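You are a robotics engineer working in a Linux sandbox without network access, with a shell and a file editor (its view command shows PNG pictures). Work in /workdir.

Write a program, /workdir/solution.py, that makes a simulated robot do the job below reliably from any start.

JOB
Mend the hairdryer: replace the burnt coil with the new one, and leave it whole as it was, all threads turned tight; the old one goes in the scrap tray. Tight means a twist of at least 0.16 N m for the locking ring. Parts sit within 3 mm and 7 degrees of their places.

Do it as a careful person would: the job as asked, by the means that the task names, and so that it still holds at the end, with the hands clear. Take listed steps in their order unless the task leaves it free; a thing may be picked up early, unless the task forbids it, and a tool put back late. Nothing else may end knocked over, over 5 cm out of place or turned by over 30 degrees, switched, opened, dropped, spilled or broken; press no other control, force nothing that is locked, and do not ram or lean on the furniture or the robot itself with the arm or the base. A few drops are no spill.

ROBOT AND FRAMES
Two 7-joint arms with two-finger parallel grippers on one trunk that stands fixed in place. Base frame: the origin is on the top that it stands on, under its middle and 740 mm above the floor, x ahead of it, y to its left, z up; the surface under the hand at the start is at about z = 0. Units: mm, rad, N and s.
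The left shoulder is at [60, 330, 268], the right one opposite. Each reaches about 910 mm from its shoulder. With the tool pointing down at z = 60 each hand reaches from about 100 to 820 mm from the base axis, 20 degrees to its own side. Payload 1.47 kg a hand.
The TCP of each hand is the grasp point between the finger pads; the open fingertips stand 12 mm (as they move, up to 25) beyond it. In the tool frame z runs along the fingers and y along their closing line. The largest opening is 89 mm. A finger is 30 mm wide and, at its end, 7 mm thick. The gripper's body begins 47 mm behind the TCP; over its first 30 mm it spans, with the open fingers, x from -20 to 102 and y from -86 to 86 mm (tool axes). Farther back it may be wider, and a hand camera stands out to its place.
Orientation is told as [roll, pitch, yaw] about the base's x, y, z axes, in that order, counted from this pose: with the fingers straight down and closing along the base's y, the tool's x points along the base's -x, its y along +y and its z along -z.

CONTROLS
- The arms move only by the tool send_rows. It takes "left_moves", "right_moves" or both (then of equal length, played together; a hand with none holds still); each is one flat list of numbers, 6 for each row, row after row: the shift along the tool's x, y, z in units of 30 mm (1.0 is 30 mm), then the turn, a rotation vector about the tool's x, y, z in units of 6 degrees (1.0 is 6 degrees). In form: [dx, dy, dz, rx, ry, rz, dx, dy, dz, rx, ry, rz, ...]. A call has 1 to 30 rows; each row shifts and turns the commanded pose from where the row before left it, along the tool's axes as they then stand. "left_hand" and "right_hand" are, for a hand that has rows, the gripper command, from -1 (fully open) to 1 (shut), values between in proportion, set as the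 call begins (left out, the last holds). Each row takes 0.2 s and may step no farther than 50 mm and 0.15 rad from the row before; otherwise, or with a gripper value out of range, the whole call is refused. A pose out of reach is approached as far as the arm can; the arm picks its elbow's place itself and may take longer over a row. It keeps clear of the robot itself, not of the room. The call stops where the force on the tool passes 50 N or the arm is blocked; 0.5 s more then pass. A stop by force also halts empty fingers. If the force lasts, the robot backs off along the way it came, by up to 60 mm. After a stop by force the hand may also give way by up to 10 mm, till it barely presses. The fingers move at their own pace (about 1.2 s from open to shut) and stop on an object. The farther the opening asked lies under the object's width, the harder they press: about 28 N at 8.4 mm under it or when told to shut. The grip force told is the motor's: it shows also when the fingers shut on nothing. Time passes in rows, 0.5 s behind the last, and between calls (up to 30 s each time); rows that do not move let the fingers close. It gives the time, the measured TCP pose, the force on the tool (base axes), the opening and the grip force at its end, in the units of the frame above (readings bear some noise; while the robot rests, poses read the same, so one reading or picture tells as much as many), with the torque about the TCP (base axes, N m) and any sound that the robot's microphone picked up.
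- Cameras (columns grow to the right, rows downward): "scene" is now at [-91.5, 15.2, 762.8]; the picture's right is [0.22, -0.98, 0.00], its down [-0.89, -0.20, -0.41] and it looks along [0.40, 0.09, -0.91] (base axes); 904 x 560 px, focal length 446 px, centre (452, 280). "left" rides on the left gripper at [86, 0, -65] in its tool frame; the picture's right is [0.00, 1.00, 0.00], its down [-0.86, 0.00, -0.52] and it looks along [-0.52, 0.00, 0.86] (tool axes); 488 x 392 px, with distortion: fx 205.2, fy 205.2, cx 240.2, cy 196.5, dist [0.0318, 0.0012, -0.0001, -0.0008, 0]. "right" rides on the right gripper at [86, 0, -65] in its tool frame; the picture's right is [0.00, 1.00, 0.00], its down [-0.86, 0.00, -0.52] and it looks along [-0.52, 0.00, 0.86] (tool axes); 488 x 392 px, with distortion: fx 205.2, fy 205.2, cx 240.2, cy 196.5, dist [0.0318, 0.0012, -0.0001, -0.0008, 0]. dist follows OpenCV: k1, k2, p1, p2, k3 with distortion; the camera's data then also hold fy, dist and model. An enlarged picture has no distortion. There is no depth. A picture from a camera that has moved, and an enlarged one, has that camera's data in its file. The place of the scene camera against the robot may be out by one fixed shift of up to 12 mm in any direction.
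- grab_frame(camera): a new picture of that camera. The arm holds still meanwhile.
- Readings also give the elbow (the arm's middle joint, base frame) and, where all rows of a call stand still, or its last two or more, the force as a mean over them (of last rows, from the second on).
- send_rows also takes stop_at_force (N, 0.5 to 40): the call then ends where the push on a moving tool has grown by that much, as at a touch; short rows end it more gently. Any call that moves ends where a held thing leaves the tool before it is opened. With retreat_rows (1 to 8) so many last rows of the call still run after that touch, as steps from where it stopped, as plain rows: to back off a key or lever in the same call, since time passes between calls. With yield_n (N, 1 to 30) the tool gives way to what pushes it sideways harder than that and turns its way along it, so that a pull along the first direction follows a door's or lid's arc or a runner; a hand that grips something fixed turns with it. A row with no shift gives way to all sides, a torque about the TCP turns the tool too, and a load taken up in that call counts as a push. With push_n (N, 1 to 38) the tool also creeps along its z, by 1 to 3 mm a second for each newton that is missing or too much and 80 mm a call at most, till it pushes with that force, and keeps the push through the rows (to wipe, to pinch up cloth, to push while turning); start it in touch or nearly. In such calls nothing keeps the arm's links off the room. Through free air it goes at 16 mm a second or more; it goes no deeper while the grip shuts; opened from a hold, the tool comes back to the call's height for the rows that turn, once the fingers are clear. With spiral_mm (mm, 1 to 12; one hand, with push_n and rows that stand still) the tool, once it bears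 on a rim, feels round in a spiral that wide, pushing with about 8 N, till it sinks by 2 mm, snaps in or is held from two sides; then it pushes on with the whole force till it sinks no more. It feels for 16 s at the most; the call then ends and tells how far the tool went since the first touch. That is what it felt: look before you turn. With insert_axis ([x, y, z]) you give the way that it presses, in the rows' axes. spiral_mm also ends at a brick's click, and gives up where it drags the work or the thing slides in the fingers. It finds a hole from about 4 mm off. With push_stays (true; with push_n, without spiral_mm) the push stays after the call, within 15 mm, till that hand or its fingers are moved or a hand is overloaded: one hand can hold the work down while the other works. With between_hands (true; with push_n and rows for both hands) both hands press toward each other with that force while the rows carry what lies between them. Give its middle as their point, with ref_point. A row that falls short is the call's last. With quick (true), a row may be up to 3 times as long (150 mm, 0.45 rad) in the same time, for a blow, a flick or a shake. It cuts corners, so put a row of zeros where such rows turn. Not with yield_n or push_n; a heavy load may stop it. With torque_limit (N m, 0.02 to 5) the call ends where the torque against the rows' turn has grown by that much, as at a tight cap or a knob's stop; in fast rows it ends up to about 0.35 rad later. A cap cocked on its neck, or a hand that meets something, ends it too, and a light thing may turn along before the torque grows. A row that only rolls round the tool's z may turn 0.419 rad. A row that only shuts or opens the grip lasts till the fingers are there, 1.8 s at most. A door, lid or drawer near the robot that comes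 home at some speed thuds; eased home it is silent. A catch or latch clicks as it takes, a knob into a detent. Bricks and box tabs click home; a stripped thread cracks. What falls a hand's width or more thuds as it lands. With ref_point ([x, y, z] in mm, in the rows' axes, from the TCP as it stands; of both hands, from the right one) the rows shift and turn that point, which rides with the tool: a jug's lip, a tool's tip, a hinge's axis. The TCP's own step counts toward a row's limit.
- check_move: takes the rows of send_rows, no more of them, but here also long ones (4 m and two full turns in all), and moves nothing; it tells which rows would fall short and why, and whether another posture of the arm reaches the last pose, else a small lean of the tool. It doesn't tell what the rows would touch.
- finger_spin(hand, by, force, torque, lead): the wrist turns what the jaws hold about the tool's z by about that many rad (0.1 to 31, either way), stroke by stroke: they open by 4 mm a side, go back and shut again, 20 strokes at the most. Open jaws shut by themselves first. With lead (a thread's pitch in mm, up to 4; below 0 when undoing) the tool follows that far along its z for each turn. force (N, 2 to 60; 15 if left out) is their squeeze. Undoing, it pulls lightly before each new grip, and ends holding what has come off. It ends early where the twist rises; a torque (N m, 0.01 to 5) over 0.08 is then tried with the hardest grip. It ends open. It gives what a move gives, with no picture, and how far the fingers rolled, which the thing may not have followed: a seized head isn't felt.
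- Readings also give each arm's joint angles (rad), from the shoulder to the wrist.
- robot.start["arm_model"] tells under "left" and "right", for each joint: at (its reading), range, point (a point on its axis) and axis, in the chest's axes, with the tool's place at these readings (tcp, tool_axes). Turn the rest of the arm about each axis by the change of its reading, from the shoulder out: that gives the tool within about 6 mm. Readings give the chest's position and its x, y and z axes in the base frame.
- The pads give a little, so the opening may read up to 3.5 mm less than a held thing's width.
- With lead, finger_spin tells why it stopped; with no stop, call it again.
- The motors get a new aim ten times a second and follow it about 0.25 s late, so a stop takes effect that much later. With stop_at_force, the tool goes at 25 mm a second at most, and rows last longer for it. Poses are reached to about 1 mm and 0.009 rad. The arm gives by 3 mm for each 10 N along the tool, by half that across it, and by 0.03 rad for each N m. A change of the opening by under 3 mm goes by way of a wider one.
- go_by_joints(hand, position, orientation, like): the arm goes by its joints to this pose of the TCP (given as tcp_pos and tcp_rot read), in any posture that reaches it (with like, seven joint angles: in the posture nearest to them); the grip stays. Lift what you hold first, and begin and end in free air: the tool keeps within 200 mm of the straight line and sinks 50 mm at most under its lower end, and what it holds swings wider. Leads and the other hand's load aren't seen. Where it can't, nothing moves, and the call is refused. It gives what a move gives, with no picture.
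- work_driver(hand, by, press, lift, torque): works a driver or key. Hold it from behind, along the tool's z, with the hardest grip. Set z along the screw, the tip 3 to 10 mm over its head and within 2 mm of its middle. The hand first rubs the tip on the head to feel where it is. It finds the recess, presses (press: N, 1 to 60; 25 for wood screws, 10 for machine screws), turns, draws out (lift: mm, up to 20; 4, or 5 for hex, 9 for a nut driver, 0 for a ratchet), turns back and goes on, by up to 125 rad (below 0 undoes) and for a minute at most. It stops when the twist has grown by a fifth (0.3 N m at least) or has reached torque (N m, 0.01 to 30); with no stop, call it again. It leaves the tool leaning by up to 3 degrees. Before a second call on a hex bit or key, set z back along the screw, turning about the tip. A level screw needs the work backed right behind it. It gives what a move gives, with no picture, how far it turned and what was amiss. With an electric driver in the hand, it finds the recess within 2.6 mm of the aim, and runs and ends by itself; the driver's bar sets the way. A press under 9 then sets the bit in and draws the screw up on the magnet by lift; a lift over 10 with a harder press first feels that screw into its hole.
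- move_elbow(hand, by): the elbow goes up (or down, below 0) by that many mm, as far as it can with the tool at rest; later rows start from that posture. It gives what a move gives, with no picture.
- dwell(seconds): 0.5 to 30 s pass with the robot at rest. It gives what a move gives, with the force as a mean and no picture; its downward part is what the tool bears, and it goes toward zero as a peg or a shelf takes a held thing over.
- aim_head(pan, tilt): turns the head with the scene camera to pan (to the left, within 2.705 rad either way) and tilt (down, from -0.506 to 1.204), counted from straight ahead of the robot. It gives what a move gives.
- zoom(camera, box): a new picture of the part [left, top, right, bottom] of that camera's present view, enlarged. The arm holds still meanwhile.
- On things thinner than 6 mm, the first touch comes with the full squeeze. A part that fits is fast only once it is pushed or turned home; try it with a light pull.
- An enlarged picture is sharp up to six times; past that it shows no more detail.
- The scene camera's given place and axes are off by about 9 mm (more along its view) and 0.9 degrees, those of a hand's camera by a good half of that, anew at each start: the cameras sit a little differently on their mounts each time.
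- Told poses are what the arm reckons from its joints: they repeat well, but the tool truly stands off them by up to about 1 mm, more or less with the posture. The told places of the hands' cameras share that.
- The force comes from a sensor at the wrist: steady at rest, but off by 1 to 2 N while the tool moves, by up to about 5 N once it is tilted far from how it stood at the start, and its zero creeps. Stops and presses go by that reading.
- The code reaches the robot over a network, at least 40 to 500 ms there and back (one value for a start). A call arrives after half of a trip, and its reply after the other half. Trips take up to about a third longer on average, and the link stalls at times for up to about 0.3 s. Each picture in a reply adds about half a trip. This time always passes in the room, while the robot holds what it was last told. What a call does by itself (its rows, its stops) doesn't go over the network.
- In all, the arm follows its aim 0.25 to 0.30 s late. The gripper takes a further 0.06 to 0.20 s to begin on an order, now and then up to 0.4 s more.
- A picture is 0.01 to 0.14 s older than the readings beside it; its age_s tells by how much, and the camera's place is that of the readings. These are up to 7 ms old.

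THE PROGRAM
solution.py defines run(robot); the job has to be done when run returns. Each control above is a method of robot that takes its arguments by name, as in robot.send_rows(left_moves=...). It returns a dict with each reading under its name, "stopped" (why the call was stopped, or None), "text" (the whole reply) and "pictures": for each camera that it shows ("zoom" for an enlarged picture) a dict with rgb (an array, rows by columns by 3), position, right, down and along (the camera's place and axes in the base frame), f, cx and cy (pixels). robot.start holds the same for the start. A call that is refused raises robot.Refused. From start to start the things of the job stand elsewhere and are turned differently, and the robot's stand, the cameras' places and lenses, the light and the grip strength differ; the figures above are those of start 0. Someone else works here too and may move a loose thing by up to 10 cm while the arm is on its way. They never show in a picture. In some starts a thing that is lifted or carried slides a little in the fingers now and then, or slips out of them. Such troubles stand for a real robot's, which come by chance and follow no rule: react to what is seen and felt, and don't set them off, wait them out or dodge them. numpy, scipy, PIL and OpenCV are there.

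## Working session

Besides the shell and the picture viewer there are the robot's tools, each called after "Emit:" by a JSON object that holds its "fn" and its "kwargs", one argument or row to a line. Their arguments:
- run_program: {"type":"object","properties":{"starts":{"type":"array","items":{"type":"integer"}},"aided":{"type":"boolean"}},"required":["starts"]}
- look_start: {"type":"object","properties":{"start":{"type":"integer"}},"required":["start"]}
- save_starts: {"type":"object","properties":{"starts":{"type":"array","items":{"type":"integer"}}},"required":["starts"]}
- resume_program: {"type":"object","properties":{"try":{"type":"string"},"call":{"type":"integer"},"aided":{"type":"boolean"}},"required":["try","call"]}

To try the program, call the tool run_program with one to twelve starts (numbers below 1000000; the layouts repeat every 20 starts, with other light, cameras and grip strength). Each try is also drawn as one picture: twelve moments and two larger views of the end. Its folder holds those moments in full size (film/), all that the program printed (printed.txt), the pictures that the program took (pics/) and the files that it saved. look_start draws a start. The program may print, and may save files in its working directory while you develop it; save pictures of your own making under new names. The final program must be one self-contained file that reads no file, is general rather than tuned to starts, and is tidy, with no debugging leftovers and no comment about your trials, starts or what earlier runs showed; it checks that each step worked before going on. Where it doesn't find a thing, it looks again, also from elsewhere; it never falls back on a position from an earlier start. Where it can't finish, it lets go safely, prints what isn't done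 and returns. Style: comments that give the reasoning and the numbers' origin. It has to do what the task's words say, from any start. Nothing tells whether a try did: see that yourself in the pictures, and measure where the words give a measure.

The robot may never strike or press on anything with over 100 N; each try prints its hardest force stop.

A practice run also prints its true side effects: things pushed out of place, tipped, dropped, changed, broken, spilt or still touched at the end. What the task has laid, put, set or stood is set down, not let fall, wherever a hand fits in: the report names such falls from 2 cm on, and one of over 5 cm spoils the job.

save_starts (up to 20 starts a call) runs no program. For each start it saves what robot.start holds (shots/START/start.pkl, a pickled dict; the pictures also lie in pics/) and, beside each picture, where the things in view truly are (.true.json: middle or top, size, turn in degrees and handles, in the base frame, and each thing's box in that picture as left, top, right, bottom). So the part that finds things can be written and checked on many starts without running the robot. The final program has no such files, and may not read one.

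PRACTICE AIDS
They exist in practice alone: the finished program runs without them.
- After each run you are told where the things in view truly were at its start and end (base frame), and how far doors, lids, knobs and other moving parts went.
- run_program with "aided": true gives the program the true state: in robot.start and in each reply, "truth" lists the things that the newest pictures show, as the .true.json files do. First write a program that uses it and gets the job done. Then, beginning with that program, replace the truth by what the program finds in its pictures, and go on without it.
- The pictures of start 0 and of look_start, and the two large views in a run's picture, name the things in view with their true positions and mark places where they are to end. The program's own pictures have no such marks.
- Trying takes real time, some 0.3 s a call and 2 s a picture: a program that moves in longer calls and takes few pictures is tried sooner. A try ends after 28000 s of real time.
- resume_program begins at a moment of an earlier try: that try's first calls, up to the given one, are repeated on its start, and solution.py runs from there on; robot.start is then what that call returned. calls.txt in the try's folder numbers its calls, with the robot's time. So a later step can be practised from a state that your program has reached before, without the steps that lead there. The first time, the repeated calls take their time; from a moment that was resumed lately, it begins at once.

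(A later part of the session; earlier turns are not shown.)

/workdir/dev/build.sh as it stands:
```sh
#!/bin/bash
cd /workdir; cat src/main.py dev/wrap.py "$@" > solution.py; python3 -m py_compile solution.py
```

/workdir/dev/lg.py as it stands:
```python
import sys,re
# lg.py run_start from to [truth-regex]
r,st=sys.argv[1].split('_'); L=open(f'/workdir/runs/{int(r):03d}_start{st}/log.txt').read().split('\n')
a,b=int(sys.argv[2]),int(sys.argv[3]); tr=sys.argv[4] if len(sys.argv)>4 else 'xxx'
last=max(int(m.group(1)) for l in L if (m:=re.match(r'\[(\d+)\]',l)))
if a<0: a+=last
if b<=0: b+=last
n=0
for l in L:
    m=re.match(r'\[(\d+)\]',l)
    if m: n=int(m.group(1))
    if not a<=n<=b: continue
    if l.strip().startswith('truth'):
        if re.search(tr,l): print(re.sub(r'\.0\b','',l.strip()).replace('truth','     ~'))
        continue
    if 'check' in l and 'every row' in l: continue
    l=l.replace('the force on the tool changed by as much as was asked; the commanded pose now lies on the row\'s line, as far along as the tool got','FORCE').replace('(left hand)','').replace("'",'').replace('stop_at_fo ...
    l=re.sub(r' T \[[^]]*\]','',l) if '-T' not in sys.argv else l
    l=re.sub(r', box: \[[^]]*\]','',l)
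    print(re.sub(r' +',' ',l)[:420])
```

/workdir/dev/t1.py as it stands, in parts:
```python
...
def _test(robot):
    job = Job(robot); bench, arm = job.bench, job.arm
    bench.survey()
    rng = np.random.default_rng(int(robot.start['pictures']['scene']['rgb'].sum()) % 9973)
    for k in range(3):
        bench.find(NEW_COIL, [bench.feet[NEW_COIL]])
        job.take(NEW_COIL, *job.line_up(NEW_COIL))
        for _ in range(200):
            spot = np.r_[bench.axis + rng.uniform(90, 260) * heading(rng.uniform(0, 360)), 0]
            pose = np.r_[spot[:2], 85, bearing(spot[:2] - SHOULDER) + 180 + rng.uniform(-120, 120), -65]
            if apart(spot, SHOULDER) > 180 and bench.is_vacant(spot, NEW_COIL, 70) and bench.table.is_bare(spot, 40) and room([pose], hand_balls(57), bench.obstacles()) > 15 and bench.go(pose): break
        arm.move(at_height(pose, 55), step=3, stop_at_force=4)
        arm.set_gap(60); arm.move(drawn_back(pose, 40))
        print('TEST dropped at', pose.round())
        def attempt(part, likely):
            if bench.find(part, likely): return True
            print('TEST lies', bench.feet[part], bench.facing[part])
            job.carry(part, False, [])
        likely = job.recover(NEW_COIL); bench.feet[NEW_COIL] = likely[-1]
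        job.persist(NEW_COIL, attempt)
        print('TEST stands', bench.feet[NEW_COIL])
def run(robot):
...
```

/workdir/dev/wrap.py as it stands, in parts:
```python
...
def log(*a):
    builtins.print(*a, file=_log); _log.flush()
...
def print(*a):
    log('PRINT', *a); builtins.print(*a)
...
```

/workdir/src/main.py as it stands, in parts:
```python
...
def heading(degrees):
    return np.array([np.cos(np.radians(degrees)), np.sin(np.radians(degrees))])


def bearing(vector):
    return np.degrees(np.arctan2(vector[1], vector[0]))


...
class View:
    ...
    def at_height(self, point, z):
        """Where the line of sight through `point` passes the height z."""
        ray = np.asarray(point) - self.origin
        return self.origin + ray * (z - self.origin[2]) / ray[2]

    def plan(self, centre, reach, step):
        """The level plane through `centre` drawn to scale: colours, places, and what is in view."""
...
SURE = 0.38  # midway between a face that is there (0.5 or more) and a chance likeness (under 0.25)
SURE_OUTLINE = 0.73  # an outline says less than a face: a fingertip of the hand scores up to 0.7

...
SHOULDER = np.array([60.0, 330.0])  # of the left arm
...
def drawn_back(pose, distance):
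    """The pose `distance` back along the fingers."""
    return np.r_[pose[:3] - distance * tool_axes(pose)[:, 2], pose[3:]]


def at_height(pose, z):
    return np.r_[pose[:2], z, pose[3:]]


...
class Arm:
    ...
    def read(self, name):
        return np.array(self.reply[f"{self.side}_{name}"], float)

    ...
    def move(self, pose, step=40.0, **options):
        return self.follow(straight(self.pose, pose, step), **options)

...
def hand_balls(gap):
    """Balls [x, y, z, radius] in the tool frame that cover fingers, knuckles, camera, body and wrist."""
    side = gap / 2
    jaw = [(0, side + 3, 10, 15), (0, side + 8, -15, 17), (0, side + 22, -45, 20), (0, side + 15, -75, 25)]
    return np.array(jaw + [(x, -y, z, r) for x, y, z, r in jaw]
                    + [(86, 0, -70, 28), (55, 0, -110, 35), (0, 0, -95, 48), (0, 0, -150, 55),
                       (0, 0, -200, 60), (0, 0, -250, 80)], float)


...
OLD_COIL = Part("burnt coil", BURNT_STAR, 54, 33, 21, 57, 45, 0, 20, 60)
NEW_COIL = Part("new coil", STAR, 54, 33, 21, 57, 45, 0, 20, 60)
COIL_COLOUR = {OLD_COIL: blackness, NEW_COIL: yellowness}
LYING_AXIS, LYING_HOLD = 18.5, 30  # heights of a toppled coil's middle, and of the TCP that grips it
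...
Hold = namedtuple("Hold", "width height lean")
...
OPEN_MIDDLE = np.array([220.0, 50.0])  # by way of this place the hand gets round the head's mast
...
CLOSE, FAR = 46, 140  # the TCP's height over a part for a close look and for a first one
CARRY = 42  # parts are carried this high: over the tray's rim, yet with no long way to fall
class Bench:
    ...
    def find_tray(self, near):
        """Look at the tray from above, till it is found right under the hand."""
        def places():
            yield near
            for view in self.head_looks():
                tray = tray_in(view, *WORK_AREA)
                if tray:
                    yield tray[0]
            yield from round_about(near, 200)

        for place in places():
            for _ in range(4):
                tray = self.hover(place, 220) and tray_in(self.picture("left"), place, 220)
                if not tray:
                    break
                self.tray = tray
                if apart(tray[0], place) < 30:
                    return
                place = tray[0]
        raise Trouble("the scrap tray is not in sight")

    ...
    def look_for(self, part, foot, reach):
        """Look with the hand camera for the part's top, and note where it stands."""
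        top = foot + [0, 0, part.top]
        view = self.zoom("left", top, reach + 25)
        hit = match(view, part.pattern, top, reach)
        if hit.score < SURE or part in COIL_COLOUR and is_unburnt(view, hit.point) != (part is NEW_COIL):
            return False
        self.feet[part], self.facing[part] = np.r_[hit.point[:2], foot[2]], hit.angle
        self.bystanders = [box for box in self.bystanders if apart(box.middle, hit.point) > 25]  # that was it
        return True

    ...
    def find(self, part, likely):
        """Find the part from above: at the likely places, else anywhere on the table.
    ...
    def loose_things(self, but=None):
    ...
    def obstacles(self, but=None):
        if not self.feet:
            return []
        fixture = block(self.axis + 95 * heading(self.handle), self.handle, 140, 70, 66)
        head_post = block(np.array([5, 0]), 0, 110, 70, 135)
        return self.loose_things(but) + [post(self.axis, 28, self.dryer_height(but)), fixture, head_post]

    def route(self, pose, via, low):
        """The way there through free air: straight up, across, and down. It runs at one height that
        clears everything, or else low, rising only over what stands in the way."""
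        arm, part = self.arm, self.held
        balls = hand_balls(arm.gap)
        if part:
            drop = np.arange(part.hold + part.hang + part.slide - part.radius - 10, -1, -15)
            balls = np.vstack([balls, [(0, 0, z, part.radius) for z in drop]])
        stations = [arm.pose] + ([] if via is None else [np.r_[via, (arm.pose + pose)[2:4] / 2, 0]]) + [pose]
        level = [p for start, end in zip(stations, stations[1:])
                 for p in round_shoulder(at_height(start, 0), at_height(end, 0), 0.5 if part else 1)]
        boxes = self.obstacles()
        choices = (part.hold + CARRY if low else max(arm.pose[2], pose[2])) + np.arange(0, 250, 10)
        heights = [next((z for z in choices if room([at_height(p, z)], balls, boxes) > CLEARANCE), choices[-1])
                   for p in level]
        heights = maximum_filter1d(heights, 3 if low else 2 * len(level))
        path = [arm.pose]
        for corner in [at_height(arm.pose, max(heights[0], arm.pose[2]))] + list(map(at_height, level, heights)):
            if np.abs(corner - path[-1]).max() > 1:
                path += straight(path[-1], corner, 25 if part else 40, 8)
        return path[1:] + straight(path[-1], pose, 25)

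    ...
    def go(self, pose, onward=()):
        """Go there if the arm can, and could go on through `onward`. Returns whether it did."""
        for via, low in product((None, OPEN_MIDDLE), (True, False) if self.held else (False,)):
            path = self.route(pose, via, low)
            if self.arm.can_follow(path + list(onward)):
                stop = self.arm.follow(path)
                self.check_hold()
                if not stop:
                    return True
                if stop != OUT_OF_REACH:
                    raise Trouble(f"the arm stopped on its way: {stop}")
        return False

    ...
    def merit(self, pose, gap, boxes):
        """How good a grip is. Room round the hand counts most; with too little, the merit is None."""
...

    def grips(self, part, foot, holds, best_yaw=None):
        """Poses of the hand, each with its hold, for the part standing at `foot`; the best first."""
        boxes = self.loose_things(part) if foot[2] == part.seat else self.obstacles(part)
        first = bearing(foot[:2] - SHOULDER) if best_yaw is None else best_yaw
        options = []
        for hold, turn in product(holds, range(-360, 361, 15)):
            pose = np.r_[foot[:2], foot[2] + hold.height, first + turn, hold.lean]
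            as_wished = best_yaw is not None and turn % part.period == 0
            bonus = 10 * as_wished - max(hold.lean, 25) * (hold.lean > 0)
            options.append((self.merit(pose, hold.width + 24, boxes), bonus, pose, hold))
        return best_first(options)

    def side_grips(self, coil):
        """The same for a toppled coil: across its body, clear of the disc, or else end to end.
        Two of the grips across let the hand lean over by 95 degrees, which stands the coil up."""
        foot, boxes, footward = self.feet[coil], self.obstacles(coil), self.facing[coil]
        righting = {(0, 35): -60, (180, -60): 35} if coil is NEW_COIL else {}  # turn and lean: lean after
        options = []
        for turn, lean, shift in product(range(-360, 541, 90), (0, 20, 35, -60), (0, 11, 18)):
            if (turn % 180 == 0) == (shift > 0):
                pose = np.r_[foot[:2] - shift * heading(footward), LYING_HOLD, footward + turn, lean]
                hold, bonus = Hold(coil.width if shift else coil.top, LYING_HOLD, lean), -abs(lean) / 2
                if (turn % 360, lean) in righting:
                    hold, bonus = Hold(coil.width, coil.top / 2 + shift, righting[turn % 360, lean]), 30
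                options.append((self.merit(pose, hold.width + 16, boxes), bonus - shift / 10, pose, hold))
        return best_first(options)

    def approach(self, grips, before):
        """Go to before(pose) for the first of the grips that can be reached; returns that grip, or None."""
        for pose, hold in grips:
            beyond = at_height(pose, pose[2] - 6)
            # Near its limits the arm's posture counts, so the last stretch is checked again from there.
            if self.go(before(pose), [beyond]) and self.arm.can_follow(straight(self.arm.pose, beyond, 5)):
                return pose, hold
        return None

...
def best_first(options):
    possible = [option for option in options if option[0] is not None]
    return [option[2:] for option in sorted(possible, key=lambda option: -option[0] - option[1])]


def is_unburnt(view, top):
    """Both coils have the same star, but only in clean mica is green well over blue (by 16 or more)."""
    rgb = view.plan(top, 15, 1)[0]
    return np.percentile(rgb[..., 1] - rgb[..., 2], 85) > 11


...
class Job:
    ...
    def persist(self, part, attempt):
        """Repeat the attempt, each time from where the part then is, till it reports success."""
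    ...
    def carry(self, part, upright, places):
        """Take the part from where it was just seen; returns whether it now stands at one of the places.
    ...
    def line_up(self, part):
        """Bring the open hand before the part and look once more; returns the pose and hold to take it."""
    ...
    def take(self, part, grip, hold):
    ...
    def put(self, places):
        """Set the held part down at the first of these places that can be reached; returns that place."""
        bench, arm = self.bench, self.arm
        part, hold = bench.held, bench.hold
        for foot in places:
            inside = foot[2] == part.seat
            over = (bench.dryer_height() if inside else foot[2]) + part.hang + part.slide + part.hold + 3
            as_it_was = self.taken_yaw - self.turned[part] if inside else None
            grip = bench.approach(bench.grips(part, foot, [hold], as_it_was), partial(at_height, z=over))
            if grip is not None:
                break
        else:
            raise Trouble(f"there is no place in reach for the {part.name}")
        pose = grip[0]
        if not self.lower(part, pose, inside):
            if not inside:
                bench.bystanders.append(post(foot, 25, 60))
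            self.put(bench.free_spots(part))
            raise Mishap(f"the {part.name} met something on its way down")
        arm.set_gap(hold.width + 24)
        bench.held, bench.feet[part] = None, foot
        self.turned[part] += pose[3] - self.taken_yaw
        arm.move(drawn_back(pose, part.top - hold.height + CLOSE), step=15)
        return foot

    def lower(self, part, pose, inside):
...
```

```bash
cd /workdir && python3 - <<'EOF'
p='src/main.py'
s=open(p).read()
def rep(a,b):
    global s
    assert s.count(a)==1,(s.count(a),a)
    s=s.replace(a,b)
def between(a,b,new):
    global s
    assert s.count(a)==1,(s.count(a),a)
    i=s.index(a); j=s.index(b,i)
    s=s[:i]+new+s[j:]
rep('''SURE_OUTLINE = 0.73''','''SURE_STAR = 0.47  # the plates of a coil on its side look a little like its star
SURE_OUTLINE = 0.73''')
rep('''        if hit.score < SURE or part in COIL_COLOUR and is_unburnt(view, hit.point) != (part is NEW_COIL):
            return False
''','''        if hit.score < SURE or part in COIL_COLOUR and (hit.score < SURE_STAR or coil_at(view, hit.point) != part):
            return False
''')
rep('''def is_unburnt(view, top):
    """Both coils have the same star, but only in clean mica is green well over blue (by 16 or more)."""
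    rgb = view.plan(top, 15, 1)[0]
    return np.percentile(rgb[..., 1] - rgb[..., 2], 85) > 11
''','''def coil_at(view, top):
    """Both coils have the same star, but green is over blue by about 25 in clean mica and by 3 in soot."""
    rgb = view.plan(top, 15, 1)[0]
    return NEW_COIL if np.percentile(rgb[..., 1] - rgb[..., 2], 85) > 11 else OLD_COIL
''')
between('''    def grips(self, part, foot, holds, best_yaw=None):''','''    def approach(self, grips, before):''','''    def grips(self, part, foot, holds, best_yaw=None):
        """Poses of the hand, each with its hold, for the part at `foot`; the best first."""
        boxes = self.loose_things(part) if foot[2] == part.seat else self.obstacles(part)
        first = bearing(foot[:2] - SHOULDER) if best_yaw is None else best_yaw
        options = []
        for hold, turn in product(holds, range(-540, 541, 15)):
            pose = np.r_[foot[:2], foot[2] + hold.height, first + turn, hold.lean]
            bonus = -max(hold.lean, 25) * (hold.lean > 0)
            if best_yaw is not None:
                period = 360 if hold.height == LYING_HOLD else part.period
                bonus -= np.sqrt(min(turn % period, -turn % period)) * 2.5
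            options.append((self.merit(pose, hold.width + 24, boxes), bonus, pose, hold))
        return best_first(options)

    def side_grips(self, coil):
        """The same for a toppled coil: across its body, clear of the disc, or else end to end.

        Held across, it stands upright once the hand has leaned over by 95 degrees. The table allows a
        lean from -72 to 35; let go up to 25 degrees short of upright, the coil still rocks onto its disc.
        """
        foot, boxes, footward = self.feet[coil], self.obstacles(coil), self.facing[coil]
        options = []
        for turn, lean, shift in product(range(-360, 541, 90), (0, 20, 35, -60), (0, 11, 18)):
            if (turn % 180 == 0) != (shift > 0):
                continue
            pose = np.r_[foot[:2] - shift * heading(footward), LYING_HOLD, footward + turn, lean]
            hold, bonus = Hold(coil.width if shift else coil.top, LYING_HOLD, lean), -abs(lean) / 2
            upright = lean - 95 * heading(turn)[0]
            if coil is NEW_COIL and shift and -97 < upright < 36:
                hold, bonus = Hold(coil.width, coil.top / 2 + shift, max(upright, -72)), 40 + min(upright + 72, 0)
            options.append((self.merit(pose, hold.width + 16, boxes), bonus - shift / 10, pose, hold))
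        return best_first(options)

''')
rep('''            as_it_was = self.taken_yaw - self.turned[part] if inside else None
            grip = bench.approach(bench.grips(part, foot, [hold], as_it_was), partial(at_height, z=over))
''','''            best_yaw = self.taken_yaw - self.turned[part] if inside else None  # as it was
            if part is NEW_COIL and hold.height == LYING_HOLD:  # foot toward the shoulder: easiest to stand up
                best_yaw = self.taken_yaw - bench.facing[part] + bearing(SHOULDER - foot[:2])
            grip = bench.approach(bench.grips(part, foot, [hold], best_yaw), partial(at_height, z=over))
''')
open(p,'w').write(s)
t=open('dev/t1.py').read()
t=t.replace("        bench.find(NEW_COIL, [bench.feet[NEW_COIL]])\n        job.take(NEW_COIL, *job.line_up(NEW_COIL))\n","        def grab(part, likely):\n            if not bench.find(part, likely): return job.carry(part, False, [])\n            job.take(part, *job.line_up(part)); return True\n        job.persist(NEW_COIL, grab)\n")
t=t.replace("print('TEST dropped at', pose.round())","log('TEST dropped at', pose.round())").replace("print('TEST lies', bench.feet[part], bench.facing[part])","log('TEST lies', bench.feet[part], bench.facing[part])").replace("job.carry(part, False, [])\n        likely","job.carry(part, False, []); log('TEST hold', bench.hold)\n        likely").replace("print('TEST stands'","log('TEST stands'").replace("rng.uniform(-120, 120), -65]","rng.uniform(-150, 150), -65]").replace('range(3)','range(4)')
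open('dev/t1.py','w').write(t)
EOF
dev/build.sh dev/t1.py
```

```text
(no output)
```

Emit:
{"fn": "run_program", "kwargs": {
  "starts": [2,3,6,7,13]
}}

```text
start 2: the program ran to its end; ended at 180 s after 154 calls; force stops 0; side effects: none; picture: runs/030_start2/film.png
truly, at the start (base frame, mm): coil middle [221.0, 133.0, 27.0], turned -88.0 degrees; rear shell middle [421.0, 244.0, 114.0], turned -135.0 degrees; locking ring middle [421.0, 244.0, 74.0], turned -135.0 degrees; scrap top [305.0, 16.0, 4.0], turned 150.0 degrees; leaflet middle [511.0, -63.0, 133.0], turned -132.0 degrees; scrap tray middle [305.0, 16.0, 15.0], turned 150.0 degrees; jam pot middle [456.0, 548.0, 18.0], turned -149.0 degrees
truly, at the end (base frame, mm): coil middle [458.0, 353.0, 27.0], turned 104.0 degrees; rear shell middle [421.0, 244.0, 114.0], turned -135.0 degrees; locking ring middle [421.0, 244.0, 74.0], turned -135.0 degrees; scrap top [305.0, 16.0, 4.0], turned 150.0 degrees; jam pot middle [456.0, 548.0, 18.0], turned -149.0 degrees; scrap tray middle [305.0, 16.0, 15.0], turned 150.0 degrees; leaflet middle [511.0, -63.0, 133.0], turned -132.0 degrees
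 664, in places
    for _ in self.head_looks():
             ~~~~~~~~~~~~~~~^^
  File "solution.py", line 503, in head_looks
    self.travel(lookout)
    ~~~~~~~~~~~^^^^^^^^^
  File "solution.py", line 745, in travel
    raise Trouble("the arm finds no way")
<run_path>.Trouble: the arm finds no way

start 3: the program ran to its end; ended at 135 s after 134 calls; force stops 0; side effects: none; picture: runs/030_start3/film.png
truly, at the start (base frame, mm): coil middle [278.0, 34.0, 27.0], turned 180.0 degrees; rear shell middle [385.0, 209.0, 114.0], turned -135.0 degrees; locking ring middle [385.0, 209.0, 74.0], turned -135.0 degrees; scrap top [166.0, -110.0, 4.0], turned -135.0 degrees; jam pot middle [421.0, 513.0, 18.0], turned -149.0 degrees; leaflet middle [588.0, -21.0, 133.0], turned -148.0 degrees; scrap tray middle [166.0, -110.0, 15.0], turned -135.0 degrees
truly, at the end (base frame, mm): coil middle [486.0, 349.0, 19.0], turned 100.0 degrees; rear shell middle [385.0, 209.0, 114.0], turned -135.0 degrees; locking ring middle [385.0, 209.0, 74.0], turned -135.0 degrees; scrap top [166.0, -110.0, 4.0], turned -135.0 degrees; jam pot middle [421.0, 513.0, 18.0], turned -149.0 degrees; leaflet middle [588.0, -21.0, 133.0], turned -148.0 degrees
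 664, in places
    for _ in self.head_looks():
             ~~~~~~~~~~~~~~~^^
  File "solution.py", line 503, in head_looks
    self.travel(lookout)
    ~~~~~~~~~~~^^^^^^^^^
  File "solution.py", line 745, in travel
    raise Trouble("the arm finds no way")
<run_path>.Trouble: the arm finds no way

start 6: the program ran to its end; ended at 343 s after 228 calls; force stops 0; side effects: none; picture: runs/030_start6/film.png
truly, at the start (base frame, mm): coil middle [187.0, 110.0, 27.0], turned 132.0 degrees; rear shell middle [421.0, 244.0, 114.0], turned -135.0 degrees; locking ring middle [421.0, 244.0, 74.0], turned -135.0 degrees; scrap top [202.0, -74.0, 4.0], turned -135.0 degrees; leaflet middle [552.0, -12.0, 133.0], turned -137.0 degrees; jam pot middle [456.0, 548.0, 18.0], turned -149.0 degrees; scrap tray middle [202.0, -74.0, 15.0], turned -135.0 degrees
truly, at the end (base frame, mm): coil middle [484.0, 346.0, 27.0], turned 150.0 degrees; rear shell middle [421.0, 244.0, 114.0], turned -135.0 degrees; locking ring middle [421.0, 244.0, 74.0], turned -135.0 degrees; scrap top [202.0, -74.0, 4.0], turned -135.0 degrees; jam pot middle [456.0, 548.0, 18.0], turned -149.0 degrees; leaflet middle [552.0, -12.0, 133.0], turned -137.0 degrees

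start 7: the program ran to its end; ended at 511 s after 291 calls; force stops 0; side effects: none; picture: runs/030_start7/film.png
truly, at the start (base frame, mm): coil middle [263.0, 186.0, 27.0], turned -51.0 degrees; rear shell middle [385.0, 209.0, 114.0], turned -135.0 degrees; locking ring middle [385.0, 209.0, 74.0], turned -135.0 degrees; scrap top [166.0, -110.0, 4.0], turned -135.0 degrees; leaflet middle [476.0, -91.0, 133.0], turned -132.0 degrees; jam pot middle [421.0, 513.0, 18.0], turned -149.0 degrees
truly, at the end (base frame, mm): coil middle [566.0, 282.0, 27.0], turned 165.0 degrees; rear shell middle [385.0, 209.0, 114.0], turned -135.0 degrees; locking ring middle [385.0, 209.0, 74.0], turned -135.0 degrees; scrap top [166.0, -110.0, 4.0], turned -135.0 degrees; jam pot middle [421.0, 513.0, 18.0], turned -149.0 degrees; leaflet middle [476.0, -91.0, 133.0], turned -132.0 degrees
Once more: the new coil met something on its way down.

start 13: the program ran to its end; ended at 367 s after 248 calls; force stops 0; side effects: none; picture: runs/030_start13/film.png
truly, at the start (base frame, mm): coil middle [152.0, 260.0, 27.0], turned -101.0 degrees; rear shell middle [279.0, 173.0, 114.0], turned -135.0 degrees; locking ring middle [279.0, 173.0, 74.0], turned -135.0 degrees; scrap top [60.0, -145.0, 4.0], turned -135.0 degrees; leaflet middle [541.0, 58.0, 133.0], turned -131.0 degrees; jam pot middle [315.0, 477.0, 18.0], turned -148.0 degrees
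truly, at the end (base frame, mm): coil middle [317.0, 284.0, 27.0], turned -148.0 degrees; rear shell middle [279.0, 173.0, 114.0], turned -135.0 degrees; locking ring middle [279.0, 173.0, 74.0], turned -135.0 degrees; scrap top [60.0, -145.0, 4.0], turned -135.0 degrees; jam pot middle [315.0, 477.0, 18.0], turned -148.0 degrees; leaflet middle [541.0, 58.0, 133.0], turned -131.0 degrees
Once more: the jaws did not get hold of the new coil.
```

```bash
cd /workdir && for d in runs/030_*; do echo == $d; grep -h "^TEST\|^PRINT" $d/log.txt | sed -e 's/TEST //' -e 's/Hold(width=//' -e 's/np.float64//g' -e 's/height=//' -e 's/lean=//' | tr -s ' ' | tr '\n' ';' | sed 's/dropped/\ndropped/g'; echo; done
```

```text
== runs/030_start13
PRINT Once more: the jaws did not get hold of the new coil.;
dropped at [311. 305. 85. 69. -65.];lies [310.78 295.52 0. ] 249;hold 33, 38.0, (-60.0));stands [333.18 271.35 0. ];
dropped at [426. 336. 85. 94. -65.];lies [432.98 320.07 0. ] 273;hold 33, 38.0, (35.0));stands [316.56 284.11 0. ];
dropped at [403. 336. 85. 56. -65.];lies [409.02 313.16 0. ] 240;hold 33, 38.0, (-60.0));stands [333.73 271.57 0. ];
dropped at [423. 306. 85. 108. -65.];lies [420.3 297.99 0. ] 285;hold 33, 38.0, (35.0));stands [316.5 284.14 0. ];
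== runs/030_start2

dropped at [334. 432. 85. 79. -65.];lies [337.16 417.83 0. ] 255;hold 33, 38.0, (-60.0));stands [481.23 346.39 0. ];
dropped at [352. 431. 85. 138. -65.];lies [362.87 419.86 0. ] 315;hold 33, 38.0, (35.0));
== runs/030_start3

dropped at [576. 189. 85. 59. -65.];lies [564.83 168.52 0. ] 234;hold 33, 38.0, (-60.0));stands [445.1 311.19 0. ];
dropped at [470. 355. 85. 187. -65.];
== runs/030_start6

dropped at [424. 365. 85. 136. -65.];lies [426.5 359.42 0. ] 315;hold 33, 38.0, (35.0));stands [460.2 350.3 0. ];
dropped at [524. 399. 85. 196. -65.];lies [532.38 427.24 0. ] 21;hold 33, 38.0, (35.0));stands [459.89 350.63 0. ];
dropped at [511. 203. 85. 20. -65.];lies [494.59 200.09 0. ] 201;hold 33, 38.0, (-60.0));stands [483.94 345.91 0. ];
dropped at [557. 377. 85. 104. -65.];lies [558.66 370.85 0. ] 282;hold 33, 38.0, (-60.0));stands [482.97 345.97 0. ];
== runs/030_start7

dropped at [560. 340. 85. 316. -65.];lies [553.07 354.03 0. ] 144;hold 33, 38.0, (-60.0));stands [464.71 301.43 0. ];
dropped at [343. 433. 85. 97. -65.];lies [343.19 425.98 0. ] 276;hold 33, 38.0, (-60.0));stands [463.71 301.87 0. ];
dropped at [417. 395. 85. 130. -65.];lies [435.92 397.72 0. ] 309;hold 54, 30, 0);lies [454.75 306.97 0. ] 192;PRINT Once more: the new coil met something on its way down.;stands [569.02 282.35 0. ];
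dropped at [609. 265. 85. 165. -65.];lies [621.1 262. 0. ] 342;hold 33, 30, 0);lies [560.67 283.34 0. ] 234;hold 33, 38.0, (-60.0));stands [566.45 282.3 0. ];
```

```bash
cd /workdir && python3 dev/lg.py 030_2 -62 -40 | cut -c1-330; echo; python3 dev/lg.py 030_3 -62 -44 | cut -c1-330; echo; k=$(grep -B14 "PRINT Once" runs/030_start7/log.txt | grep -o '^\[[0-9]*' | tr -d '[' | tail -1); python3 dev/lg.py 030_7 $((k-12)) $k | cut -c1-250; echo;  k=$(grep -B1 "PRINT Once" runs/030_start13/log.txt | grep -o '^\[[0-9]*' | tr -d '[' | tail -1); python3 dev/lg.py 030_13 $((k-9)) $((k+12)) | cut -c1-250
```

```text
[93] look_for_toppled/hover/go n=6 t=140.8 [362.8 420.6 193.7] [ 0. -0.1 -163.6] F [0.0, 0.1, -0.1] gap 57.2 0.0 
[94] attempt/find/look_for_toppled n=0 {seconds: 2} t=143.4 [362.6 420.7 193.7] [ 0. -0.1 -163.6] F [0.2, -0.1, -0.1] gap 57.2 0.0 
[95] zoom find/look_for_toppled/zoom {left}
 match_side yellowness 0.92 [362.87 419.86 18.5 ] 315
TEST lies [362.87 419.86 0. ] 315
[97] line_up_toppled/approach/go n=18 t=148.5 [312.2 470.4 65.1] [ 0.2 60.3 135.4] F [0.4, -0.5, 0.2] gap 57.2 0.1 
[99] attempt/line_up_toppled/set_gap n=1 {g: -0.1} t=150.0 [312.2 470.4 65.1] [ 0.2 60.1 135.4] F [0.3, -0.5, 0.3] gap 49.2 0.1 
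[100] _test/attempt/take n=1 t=151.0 [316.9 465.2 61.4] [ 0.3 60.1 135. ] F [0.5, -0.3, 0.0] gap 49.2 0.0 
[101] _test/attempt/take n=13 {saf: 5} t=154.3 [355.6 427.7 29.9] [ 0.3 60.1 135. ] F [0.6, -0.2, 0.3] gap 49.2 0.1 
[102] attempt/take/set_gap n=1 {g: 0.51} t=155.8 [355.6 427.7 29.9] [ 0.1 60.1 135.1] F [1.0, 0.1, 1.6] gap 32.0 24.4 
[103] _test/attempt/take n=10 {saf: 12} t=158.5 [355.2 427.3 77.5] [ 0.2 60. 135.1] F [0.4, -0.5, -0.6] gap 32.0 24.9 
[105] put/approach/go n=30 t=165.4 [472. 352.8 98.7] [ -0.3 -35. -176.6] F [0.7, -0.8, -0.1] gap 32.0 24.8 
[106] put/approach/go n=1 t=166.3 [471.8 352.6 79.6] [ -0.4 -35. -176.6] F [0.2, 0.2, -0.3] gap 32.0 24.5 
[108] attempt/put/lower n=16 {saf: 4} t=170.3 [470.9 353.1 34.8] [ 0.2 -34.9 -176.9] F [-0.6, -0.3, 1.3] gap 32.0 25.0 
[109] attempt/put/set_gap n=1 {g: -0.28} t=171.6 [470.9 353.1 34.8] [ 0.2 -34.9 -176.9] F [0.0, -0.2, -0.1] gap 56.8 0.2 
[110] _test/attempt/put n=5 t=172.9 [484.4 353.5 56.1] [ 0.1 -34.7 -176.7] F [0.2, 0.0, 0.0] gap 56.8 0.0 left hand out of reach, approached as far as the arm can: row 3 (row 3: joint 6, 7 at its end (1 is at the shoulder); short by 14.0 mm and 0.0 rad)
TEST hold Hold(width=33, height=38.0, lean=np.float64(35.0))
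[111] check hover/go/can_follow left hand would fall short: row 1, 2, 3, 4 (row 1: joint 6, 7 at its end (1 is at the shoulder); short by 22.0 mm and 0.0 rad; another posture of the arm reache
[112] check hover/go/can_follow left hand would fall short: row 1, 2, 3, 4, 9 (row 1: joint 6, 7 at its end (1 is at the shoulder); short by 60.0 mm and 0.0 rad; another posture of the arm rea
[113] check hover/go/can_follow left hand would fall short: row 1, 2, 3, 4 (row 1: joint 6, 7 at its end (1 is at the shoulder); short by 22.0 mm and 0.0 rad; another posture of the arm reache
[114] check hover/go/can_follow left hand would fall short: row 1, 2, 3, 4, 7, 8, 9, 10, 11, 12, 13 (row 1: joint 6, 7 at its end (1 is at the shoulder); short by 60.0 mm and 0.0 rad; another 

[72] zoom find/look_for/zoom {left}
 match star_shade 0.82 [445.1 311.19 54. ] 8
TEST stands [445.1 311.19 0. ]
[74] find/hover/go n=2 t=110.0 [444.4 310.9 193.6] [ 0.1 -0.2 177.2] F [0.6, 0.3, -0.3] gap 56.8 0.0 
[75] zoom find/look_for/zoom {left}
 match star_shade 0.82 [445.12 311.26 54. ] 8
[76] grab/line_up/set_gap n=1 {g: -0.28} t=111.2 [444.3 311. 193.7] [ 0.1 -0.2 177.2] F [0.4, 0.2, -0.1] gap 56.8 0.0 
[78] line_up/approach/go n=4 t=112.7 [445.3 311.7 99.6] [ -0.1 0.2 177.2] F [0.8, 0.6, -0.5] gap 56.8 0.1 
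[80] zoom line_up/look_for/zoom {left}
 match star_shade 0.69 [445.26 310.47 54. ] 8
[81] _test/grab/take n=1 t=113.8 [445.7 310.4 92.5] [ 0. 0.3 177.2] F [0.7, 0.3, 0.1] gap 56.8 0.1 
[82] _test/grab/take n=8 {saf: 5} t=116.0 [445.1 310.3 57.2] [ 0.1 -0.1 177.2] F [0.9, 0.7, -0.1] gap 56.8 0.0 
[83] grab/take/set_gap n=1 {g: 0.51} t=117.4 [445.2 310.3 57.3] [ 0.1 -0.1 177.2] F [0.3, 0.4, -0.2] gap 32.3 23.9 
[84] _test/grab/take n=4 {saf: 12} t=118.8 [445.1 310.2 76.9] [ 0.1 -0.1 177.1] F [0.5, -0.2, -1.2] gap 32.3 24.0 
[86] _test/go n=20 t=124.1 [470. 355.3 84.3] [ 0.1 65. -173.5] F [0.3, 0.6, -0.3] gap 32.3 23.8 
[87] _test n=10 {saf: 4} t=126.7 [470.8 354.9 55.4] [ 0.1 65. -173.5] F [0.7, 0.7, -0.3] gap 32.3 23.3 
[88] _test/set_gap n=1 {g: -0.35} t=128.2 [470.9 355.3 55.4] [ 0.1 65. -173.3] F [0.8, 0.8, 0.3] gap 60.1 0.0 
[89] _test n=2 t=130.0 [434.1 350.3 102.2] [ 0. 64.9 -173.3] F [1.2, 0.7, 0.6] gap 60.1 0.0 
TEST dropped at [470. 355. 85. 187. -65.]
[90] _test/recover/set_gap n=1 {g: -0.28} t=131.3 [434.2 350.3 102.1] [ 0. 65. -173.3] F [0.8, 0.9, 0.3] gap 57.2 0.1 

[200] check approach/go/can_follow left hand would fall short: row 15, 16, 19 (row 15: joint 6 at its end (1 is at the shoulder); short by 13.0 mm and 0.052 rad; another posture of the arm reache
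[201] check approach/go/can_follow left hand would fall short: row 20, 21 (row 20: joint 6 at its end (1 is at the shoulder); short by 25.0 mm and 0.07 rad; another posture of the arm reaches the
[202] check approach/go/can_follow left hand would fall short: row 19, 20, 21, 22 (row 19: joint 5, 6 at its end (1 is at the shoulder); short by 10.0 mm and 0.017 rad; another posture of the arm
[203] check approach/go/can_follow left hand would fall short: row 16, 17, 18, 19, 20, 21, 22 (row 16: joint 6 at its end (1 is at the shoulder); short by 4.0 mm and 0.017 rad; another posture of
[204] check approach/go/can_follow left hand would fall short: row 16, 17, 18, 19, 20, 22, 23 (row 16: joint 6 at its end (1 is at the shoulder); short by 3.0 mm and 0.017 rad; another posture of
[205] check approach/go/can_follow left hand would fall short: row 19, 20, 21 (row 19: joint 1, 6 at its end (1 is at the shoulder); short by 48.0 mm and 0.14 rad; another posture of the arm reac
[206] check approach/go/can_follow left hand would fall short: row 18, 19, 20, 21, 22 (row 18: joint 1, 6 at its end (1 is at the shoulder); short by 52.0 mm and 0.14 rad; another posture of the 
[208] put/approach/go n=17 t=365.9 [566.8 292.8 80.1] [ -0.4 72.2 100.6] F [0.3, -0.4, -0.2] gap 32.0 24.1 hardest press of base, trunk or arm so far: 72 N
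[210] put/put/lower n=16 {saf: 4} t=370.6 [567.2 293.7 39.1] [ -0.5 72.1 100.6] F [0.6, 0.2, 1.0] gap 32.0 24.5 STOP stopped in row 16 : FORCE hardest press of base, trunk or arm so far: 72 N
[211] put/put/set_gap n=1 {g: -0.28} t=372.1 [566.7 293.5 38.8] [ -0.5 72.1 100.1] F [0.2, -0.1, 0.5] gap 56.8 0.0 hardest press of base, trunk or arm so far: 72 N
[212] put/put/put n=5 t=374.1 [555.8 350.9 56.5] [ 0.8 72.1 101.5] F [0.2, 0.1, 0.1] gap 56.8 0.1 hardest press of base, trunk or arm so far: 72 N
PRINT Once more: the new coil met something on its way down.

[31] check approach/go/can_follow left hand would fall short: row 14 (row 14: the arm would meet the robots body; short by 33.0 mm and 0.0 rad; no clear posture reaches the last pose from here)
[32] check approach/go/can_follow left hand would fall short: row 20 (row 20: the arm would meet the robots body; short by 33.0 mm and 0.0 rad; no clear posture reaches the last pose from here)
[34] line_up/approach/go n=9 t=45.2 [166.9 257.2 96.3] [ -0.1 -21.2 172.4] F [0.0, -0.3, 0.9] gap 56.8 0.0 
[36] zoom line_up/look_for/zoom {left}
 match star_shade 0.68 [151.24 260.01 54. ] 20
[37] _test/grab/take n=1 t=46.8 [164.1 257.8 90.1] [ 0. -21. 172.3] F [0.0, -0.2, 0.8] gap 56.8 0.1 
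[38] _test/grab/take n=8 {saf: 5} t=49.1 [152.8 259.7 61.1] [ 0. -21. 172.3] F [0.0, 0.0, 0.8] gap 56.8 0.1 left hand out of reach, approached as far as the arm can: row 8 (row 8: the arm would meet the robots body; short by 4.0 mm and 0.0 rad)
[39] grab/take/set_gap n=1 {g: -0.28} t=50.1 [153. 259.7 61.2] [ 0. -21. 172.4] F [0.1, -0.1, 0.9] gap 56.8 0.1 
[40] _test/grab/take n=3 t=51.4 [163.8 259. 89.9] [ 0.1 -20.8 172.8] F [0.1, -0.2, 0.7] gap 56.8 0.1 
PRINT Once more: the jaws did not get hold of the new coil.
[41] _test/recover/set_gap n=1 {g: -0.28} t=52.4 [163.7 259. 89.8] [ 0. -20.9 172.8] F [0.1, -0.1, 0.9] gap 56.8 0.1 
[43] find/hover/go n=9 t=55.1 [246.2 186.9 194.1] [ -0.3 0. 142.5] F [0.0, 0.0, 0.1] gap 56.8 0.1 
[44] zoom find/look_for/zoom {left}
 match star_shade 0.68 [151.65 259.36 54. ] 20
[45] grab/line_up/set_gap n=1 {g: -0.28} t=56.7 [246.2 187. 194. ] [ -0.2 0. 142.6] F [0.2, -0.1, 0.1] gap 56.8 0.2 
[46] check approach/go/can_follow left hand would fall short: row 14 (row 14: the arm would meet the robots body; short by 33.0 mm and 0.0 rad; no clear posture reaches the last pose from here)
[47] check approach/go/can_follow left hand would fall short: row 20 (row 20: the arm would meet the robots body; short by 33.0 mm and 0.0 rad; no clear posture reaches the last pose from here)
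[48] check approach/go/can_follow left hand would fall short: row 14 (row 14: the arm would meet the robots body; short by 33.0 mm and 0.0 rad; no clear posture reaches the last pose from here)
[49] check approach/go/can_follow left hand would fall short: row 18 (row 18: the arm would meet the robots body; short by 35.0 mm and 0.0 rad; no clear posture reaches the last pose from here)
[50] check approach/go/can_follow left hand would fall short: row 16 (row 16: the arm would meet the robots body; short by 27.0 mm and 0.0 rad; no clear posture reaches the last pose from here)
[51] check approach/go/can_follow left hand would fall short: row 20 (row 20: the arm would meet the robots body; short by 27.0 mm and 0.0 rad; no clear posture reaches the last pose from here)
[52] check approach/go/can_follow left hand would fall short: row 18 (row 18: the arm would meet the robots body; short by 28.0 mm and 0.0 rad; no clear posture reaches the last pose from here)
```

```bash
cd /workdir && grep -v " check " runs/030_start7/log.txt | grep -B5 -A2 -m1 "hardest press" | cut -c1-420; echo; grep "^\[9[123]\]\|^\[13[0-4]\]" runs/030_start3/log.txt | cut -c1-250; echo; grep -h "left_joint" runs/030_start3/calls.txt | tail -2; sed -n 88,92p runs/030_start3/calls.txt | cut -c1-400; echo; python3 dev/lg.py 028_30 -8 0 | cut -c1-260
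```

```text
[183] _test/attempt/take n=1  t=325.1 [485.7 313.5  87.7] [  -0.2  -20.1 -168.2] F [0.3, -0.1, 0.1] T [-0.01, 0.05, -0.02] gap 48.8 0.0  
[184] _test/attempt/take n=13 {'stop_at_force': 5} t=328.6 [465.7 308.8  30. ] [  -0.2  -20.  -167.7] F [0.3, -0.3, -0.1] T [0.02, 0.06, -0.01] gap 48.8 0.0  
[185] attempt/take/set_gap n=1 {'left_hand': 0.51} t=330.4 [465.9 308.9  30.2] [  -0.2  -20.  -167.7] F [0.5, -0.4, 0.1] T [0.02, 0.05, -0.01] gap 32.0 24.6  
[186] _test/attempt/take n=10 {'stop_at_force': 12} t=333.5 [466.  309.5  77.1] [  -0.1  -19.9 -167.7] F [0.3, -0.3, -0.5] T [0.01, 0.04, -0.02] gap 32.0 24.5  
[188] put/approach/go n=30  t=341.7 [454.6 307.7  80.1] [  0.3  72.1 146.7] F [0.1, 0.6, -0.2] T [-0.01, 0.09, -0.08] gap 32.0 24.1  
[190] attempt/put/lower n=16 {'stop_at_force': 4} t=346.6 [455.1 309.5  60. ] [ -1.4  72.  145.3] F [0.1, 0.5, -0.6] T [-0.03, 0.03, -0.07] gap 32.0 24.1 STOP stopped in row 14 (left hand): the arm was blocked (forearm on something outside); the commanded pose is now the measured one the left forearm leant on something, up to 53 N | hardest press of base, trunk or arm so far: 51 N
[192] put/approach/go n=12  t=350.4 [335.2 317.2  80. ] [  0.5  72.  117.8] F [0.3, 0.1, -0.1] T [0.03, 0.08, -0.04] gap 32.0 24.1  hardest press of base, trunk or arm so far: 51 N
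[194] put/put/lower n=16 {'stop_at_force': 4} t=355.5 [335.7 317.9  58.1] [ -0.7  71.8 116.7] F [0.0, 0.2, -0.2] T [-0.01, 0.06, -0.01] gap 32.0 24.2 STOP stopped in row 15 (left hand): the arm was blocked (forearm on something outside); the commanded pose is now the measured one the left forearm leant on something, up to 74 N | hardest press of base, trunk or arm so far: 72 N

[91] check hover/go/can_follow left hand would fall short: row 3, 4, 5, 6, 7, 8, 9, 10, 11, 12 (row 3: joint 3, 4 at its end (1 is at the shoulder); short by 16.0 mm and 0.0 rad; another post
[92] check hover/go/can_follow left hand would fall short: row 3, 4, 5, 6, 7, 8, 9, 10, 11, 12, 13, 14, 15 (row 3: joint 3, 4 at its end (1 is at the shoulder); short by 24.0 mm and 0.0 rad; 
[93] check hover/go/can_follow left hand would fall short: row 3, 4, 5, 6, 7, 8, 9, 10, 11, 12, 13 (row 3: joint 3, 4 at its end (1 is at the shoulder); short by 16.0 mm and 0.0 rad; another 
[130] check hover/go/can_follow left hand would fall short: row 3, 4, 5, 6, 7, 8, 9, 10, 11, 12, 13, 14, 15, 16, 17, 18, 19, 20, 21, 22, 23, 24 (row 3: joint 3, 4 at its end (1 is at the shoul
[131] check travel/go/can_follow left hand would fall short: row 3, 4, 5, 6, 7, 8, 9, 10, 11, 12, 13, 14, 15, 16, 17, 18 (row 3: joint 3, 4 at its end (1 is at the shoulder); short by 30.0 mm a
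[132] check travel/go/can_follow left hand would fall short: row 2, 3, 4, 5, 6, 7, 8, 9, 10, 11, 12, 13, 14, 15, 16 (row 2: joint 3, 4 at its end (1 is at the shoulder); short by 65.0 mm and 0.
[133] check travel/go/can_follow left hand would fall short: row 3, 4, 5, 6, 7, 8, 9, 10, 11, 12, 13, 14, 15, 16, 17 (row 3: joint 3, 4 at its end (1 is at the shoulder); short by 40.0 mm and 0
[134] check travel/go/can_follow left hand would fall short: row 3, 4, 5, 6, 7, 8, 9, 10, 11, 12, 13, 14, 15, 16, 17 (row 3: joint 3, 4 at its end (1 is at the shoulder); short by 40.0 mm and 0

88 128.2 s send_rows
89 130.0 s send_rows
90 131.3 s send_rows
91 131.4 s check_move
92 131.5 s check_move

[286] find/hover/go n=5 t=406.4 [ 329.1 -174.7 194.3] [ -0.1 0.2 118. ] F [0.6, 0.3, 0.8] gap 56.4 0.0 
[287] zoom find/look_for/zoom {left}
 match star_shade 0.30 [ 324.28 -177.66 54. ] 32
[288] check travel/go/can_follow left hand would fall short: row 1, 2, 3, 4, 5, 6, 7 (row 1: the arm would meet the other arm; short by 10.0 mm and 0.0 rad; another posture of the arm reaches t
[289] check travel/go/can_follow left hand would fall short: row 1, 2, 3, 4, 5, 6, 7 (row 1: the arm would meet the other arm; short by 10.0 mm and 0.0 rad; another posture of the arm reaches t
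[290] check travel/go/can_follow left hand would fall short: row 1, 2, 3, 4, 5 (row 1: the arm would meet the other arm; short by 8.0 mm and 0.0 rad; another posture of the arm reaches the last
[291] check travel/go/can_follow left hand would fall short: row 1, 2, 3, 4, 5 (row 1: the arm would meet the other arm; short by 8.0 mm and 0.0 rad; another posture of the arm reaches the last
PRINT Stopped: the arm finds no way.
PRINT Not done: put the burnt coil in the scrap tray; fit the new coil; put back heat shield, motor and fan; put on the rear shell; tighten the locking ring.
[292] let_go/set_gap n=1 {g: -0.58} t=409.5 [ 329. -174.8 194.1] [ -0.1 0.2 118. ] F [0.7, 0.3, 0.7] gap 70.5 0.0 
[293] let_go n=13 {saf: 15} t=410.9 [ 329.2 -174.7 208.4] [ -0.2 0.3 118. ] F [0.9, 0.3, 0.5] gap 70.5 0.1 left hand out of reach, approached as far as the arm can: row 2 (row 2: the arm would meet the other arm; short by 6.0 mm and 0.0 rad)
```

```bash
cd /workdir && python3 - <<'EOF'
p='src/main.py'
s=open(p).read()
def rep(a,b):
    global s
    assert s.count(a)==1,(s.count(a),a)
    s=s.replace(a,b)
def between(a,b,new):
    global s
    assert s.count(a)==1,(s.count(a),a)
    i=s.index(a); j=s.index(b,i)
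    s=s[:i]+new+s[j:]
rep("(0, 0, -200, 60), (0, 0, -250, 80)], float)","(0, 0, -200, 60), (0, 0, -250, 80), (-70, 0, -270, 75)], float)")
between('''        Held across, it stands upright once''','''    def approach(self, grips, before):''','''        Held across, it is upright once the hand has leaned over by 95 degrees. Wrist and camera clear the
        table from -48 to 35. That is enough: the coil rocks onto its disc from up to 39 degrees off.
        """
        foot, boxes, footward = self.feet[coil], self.obstacles(coil), self.facing[coil]
        righting = {(0, 35): -48, (0, 25): -48, (180, -48): 35} if coil is NEW_COIL else {}  # lean afterward
        options = []
        for turn, lean, shift in product(range(-360, 541, 90), (0, 25, 35, -48), (0, 11, 18)):
            if (turn % 180 == 0) != (shift > 0):
                continue
            pose = np.r_[foot[:2] - shift * heading(footward), LYING_HOLD, footward + turn, lean]
            hold, bonus = Hold(coil.width if shift else coil.top, LYING_HOLD, lean), -abs(lean) / 2
            if (turn % 360, lean) in righting:
                hold, bonus = Hold(coil.width, coil.top / 2 + shift, righting[turn % 360, lean]), abs(lean)
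            options.append((self.merit(pose, hold.width + 16, boxes), bonus - shift / 10, pose, hold))
        return best_first(options)

''')
rep('''        choices = (part.hold + CARRY if low else max(arm.pose[2], pose[2])) + np.arange(0, 250, 10)
''','''        ends = arm.pose[2], pose[2]
        choices = (max(ends) if not low else part.hold + CARRY if part else min(ends)) + np.arange(0, 250, 10)
''')
rep('''        for via, low in product((None, OPEN_MIDDLE), (True, False) if self.held else (False,)):''',
'''        for via, low in product((None, OPEN_MIDDLE), (True, False) if self.held else (False, True)):''')
rep('''        arm.move(drawn_back(pose, part.top - hold.height + CLOSE), step=15)
        return foot
''','''        arm.move(np.r_[foot[:2], foot[2] + part.top + CLOSE, pose[3], 0], step=15)
        return foot
''')
open(p,'w').write(s)
t=open('dev/t1.py').read()
t=t.replace("rng.uniform(-150, 150), -65]","rng.uniform(-150, 150), -52]").replace("arm.move(drawn_back(pose, 40))","arm.move(np.r_[pose[:2], 120, pose[3], 0])").replace("at_height(pose, 55)","at_height(pose, 50)")
open('dev/t1.py','w').write(t)
EOF
dev/build.sh dev/t1.py; cat > dev/tl.sh <<'EOF'
cd /workdir; for d in runs/$1_*; do echo == $d $(grep -o "hardest press.*" $d/log.txt | tail -1) checks $(grep -c " check " $d/log.txt); grep -h "^TEST\|^PRINT" $d/log.txt | sed -e 's/TEST //' -e 's/Hold(width=//' -e 's/np.float64//g' -e 's/height=//' -e 's/lean=//' -e 's/\.[0-9]*//g' | tr -s ' ' | tr '\n' ';' | sed 's/;dropped/\ndropped/g'; echo; done
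EOF
```

```text
(no output)
```

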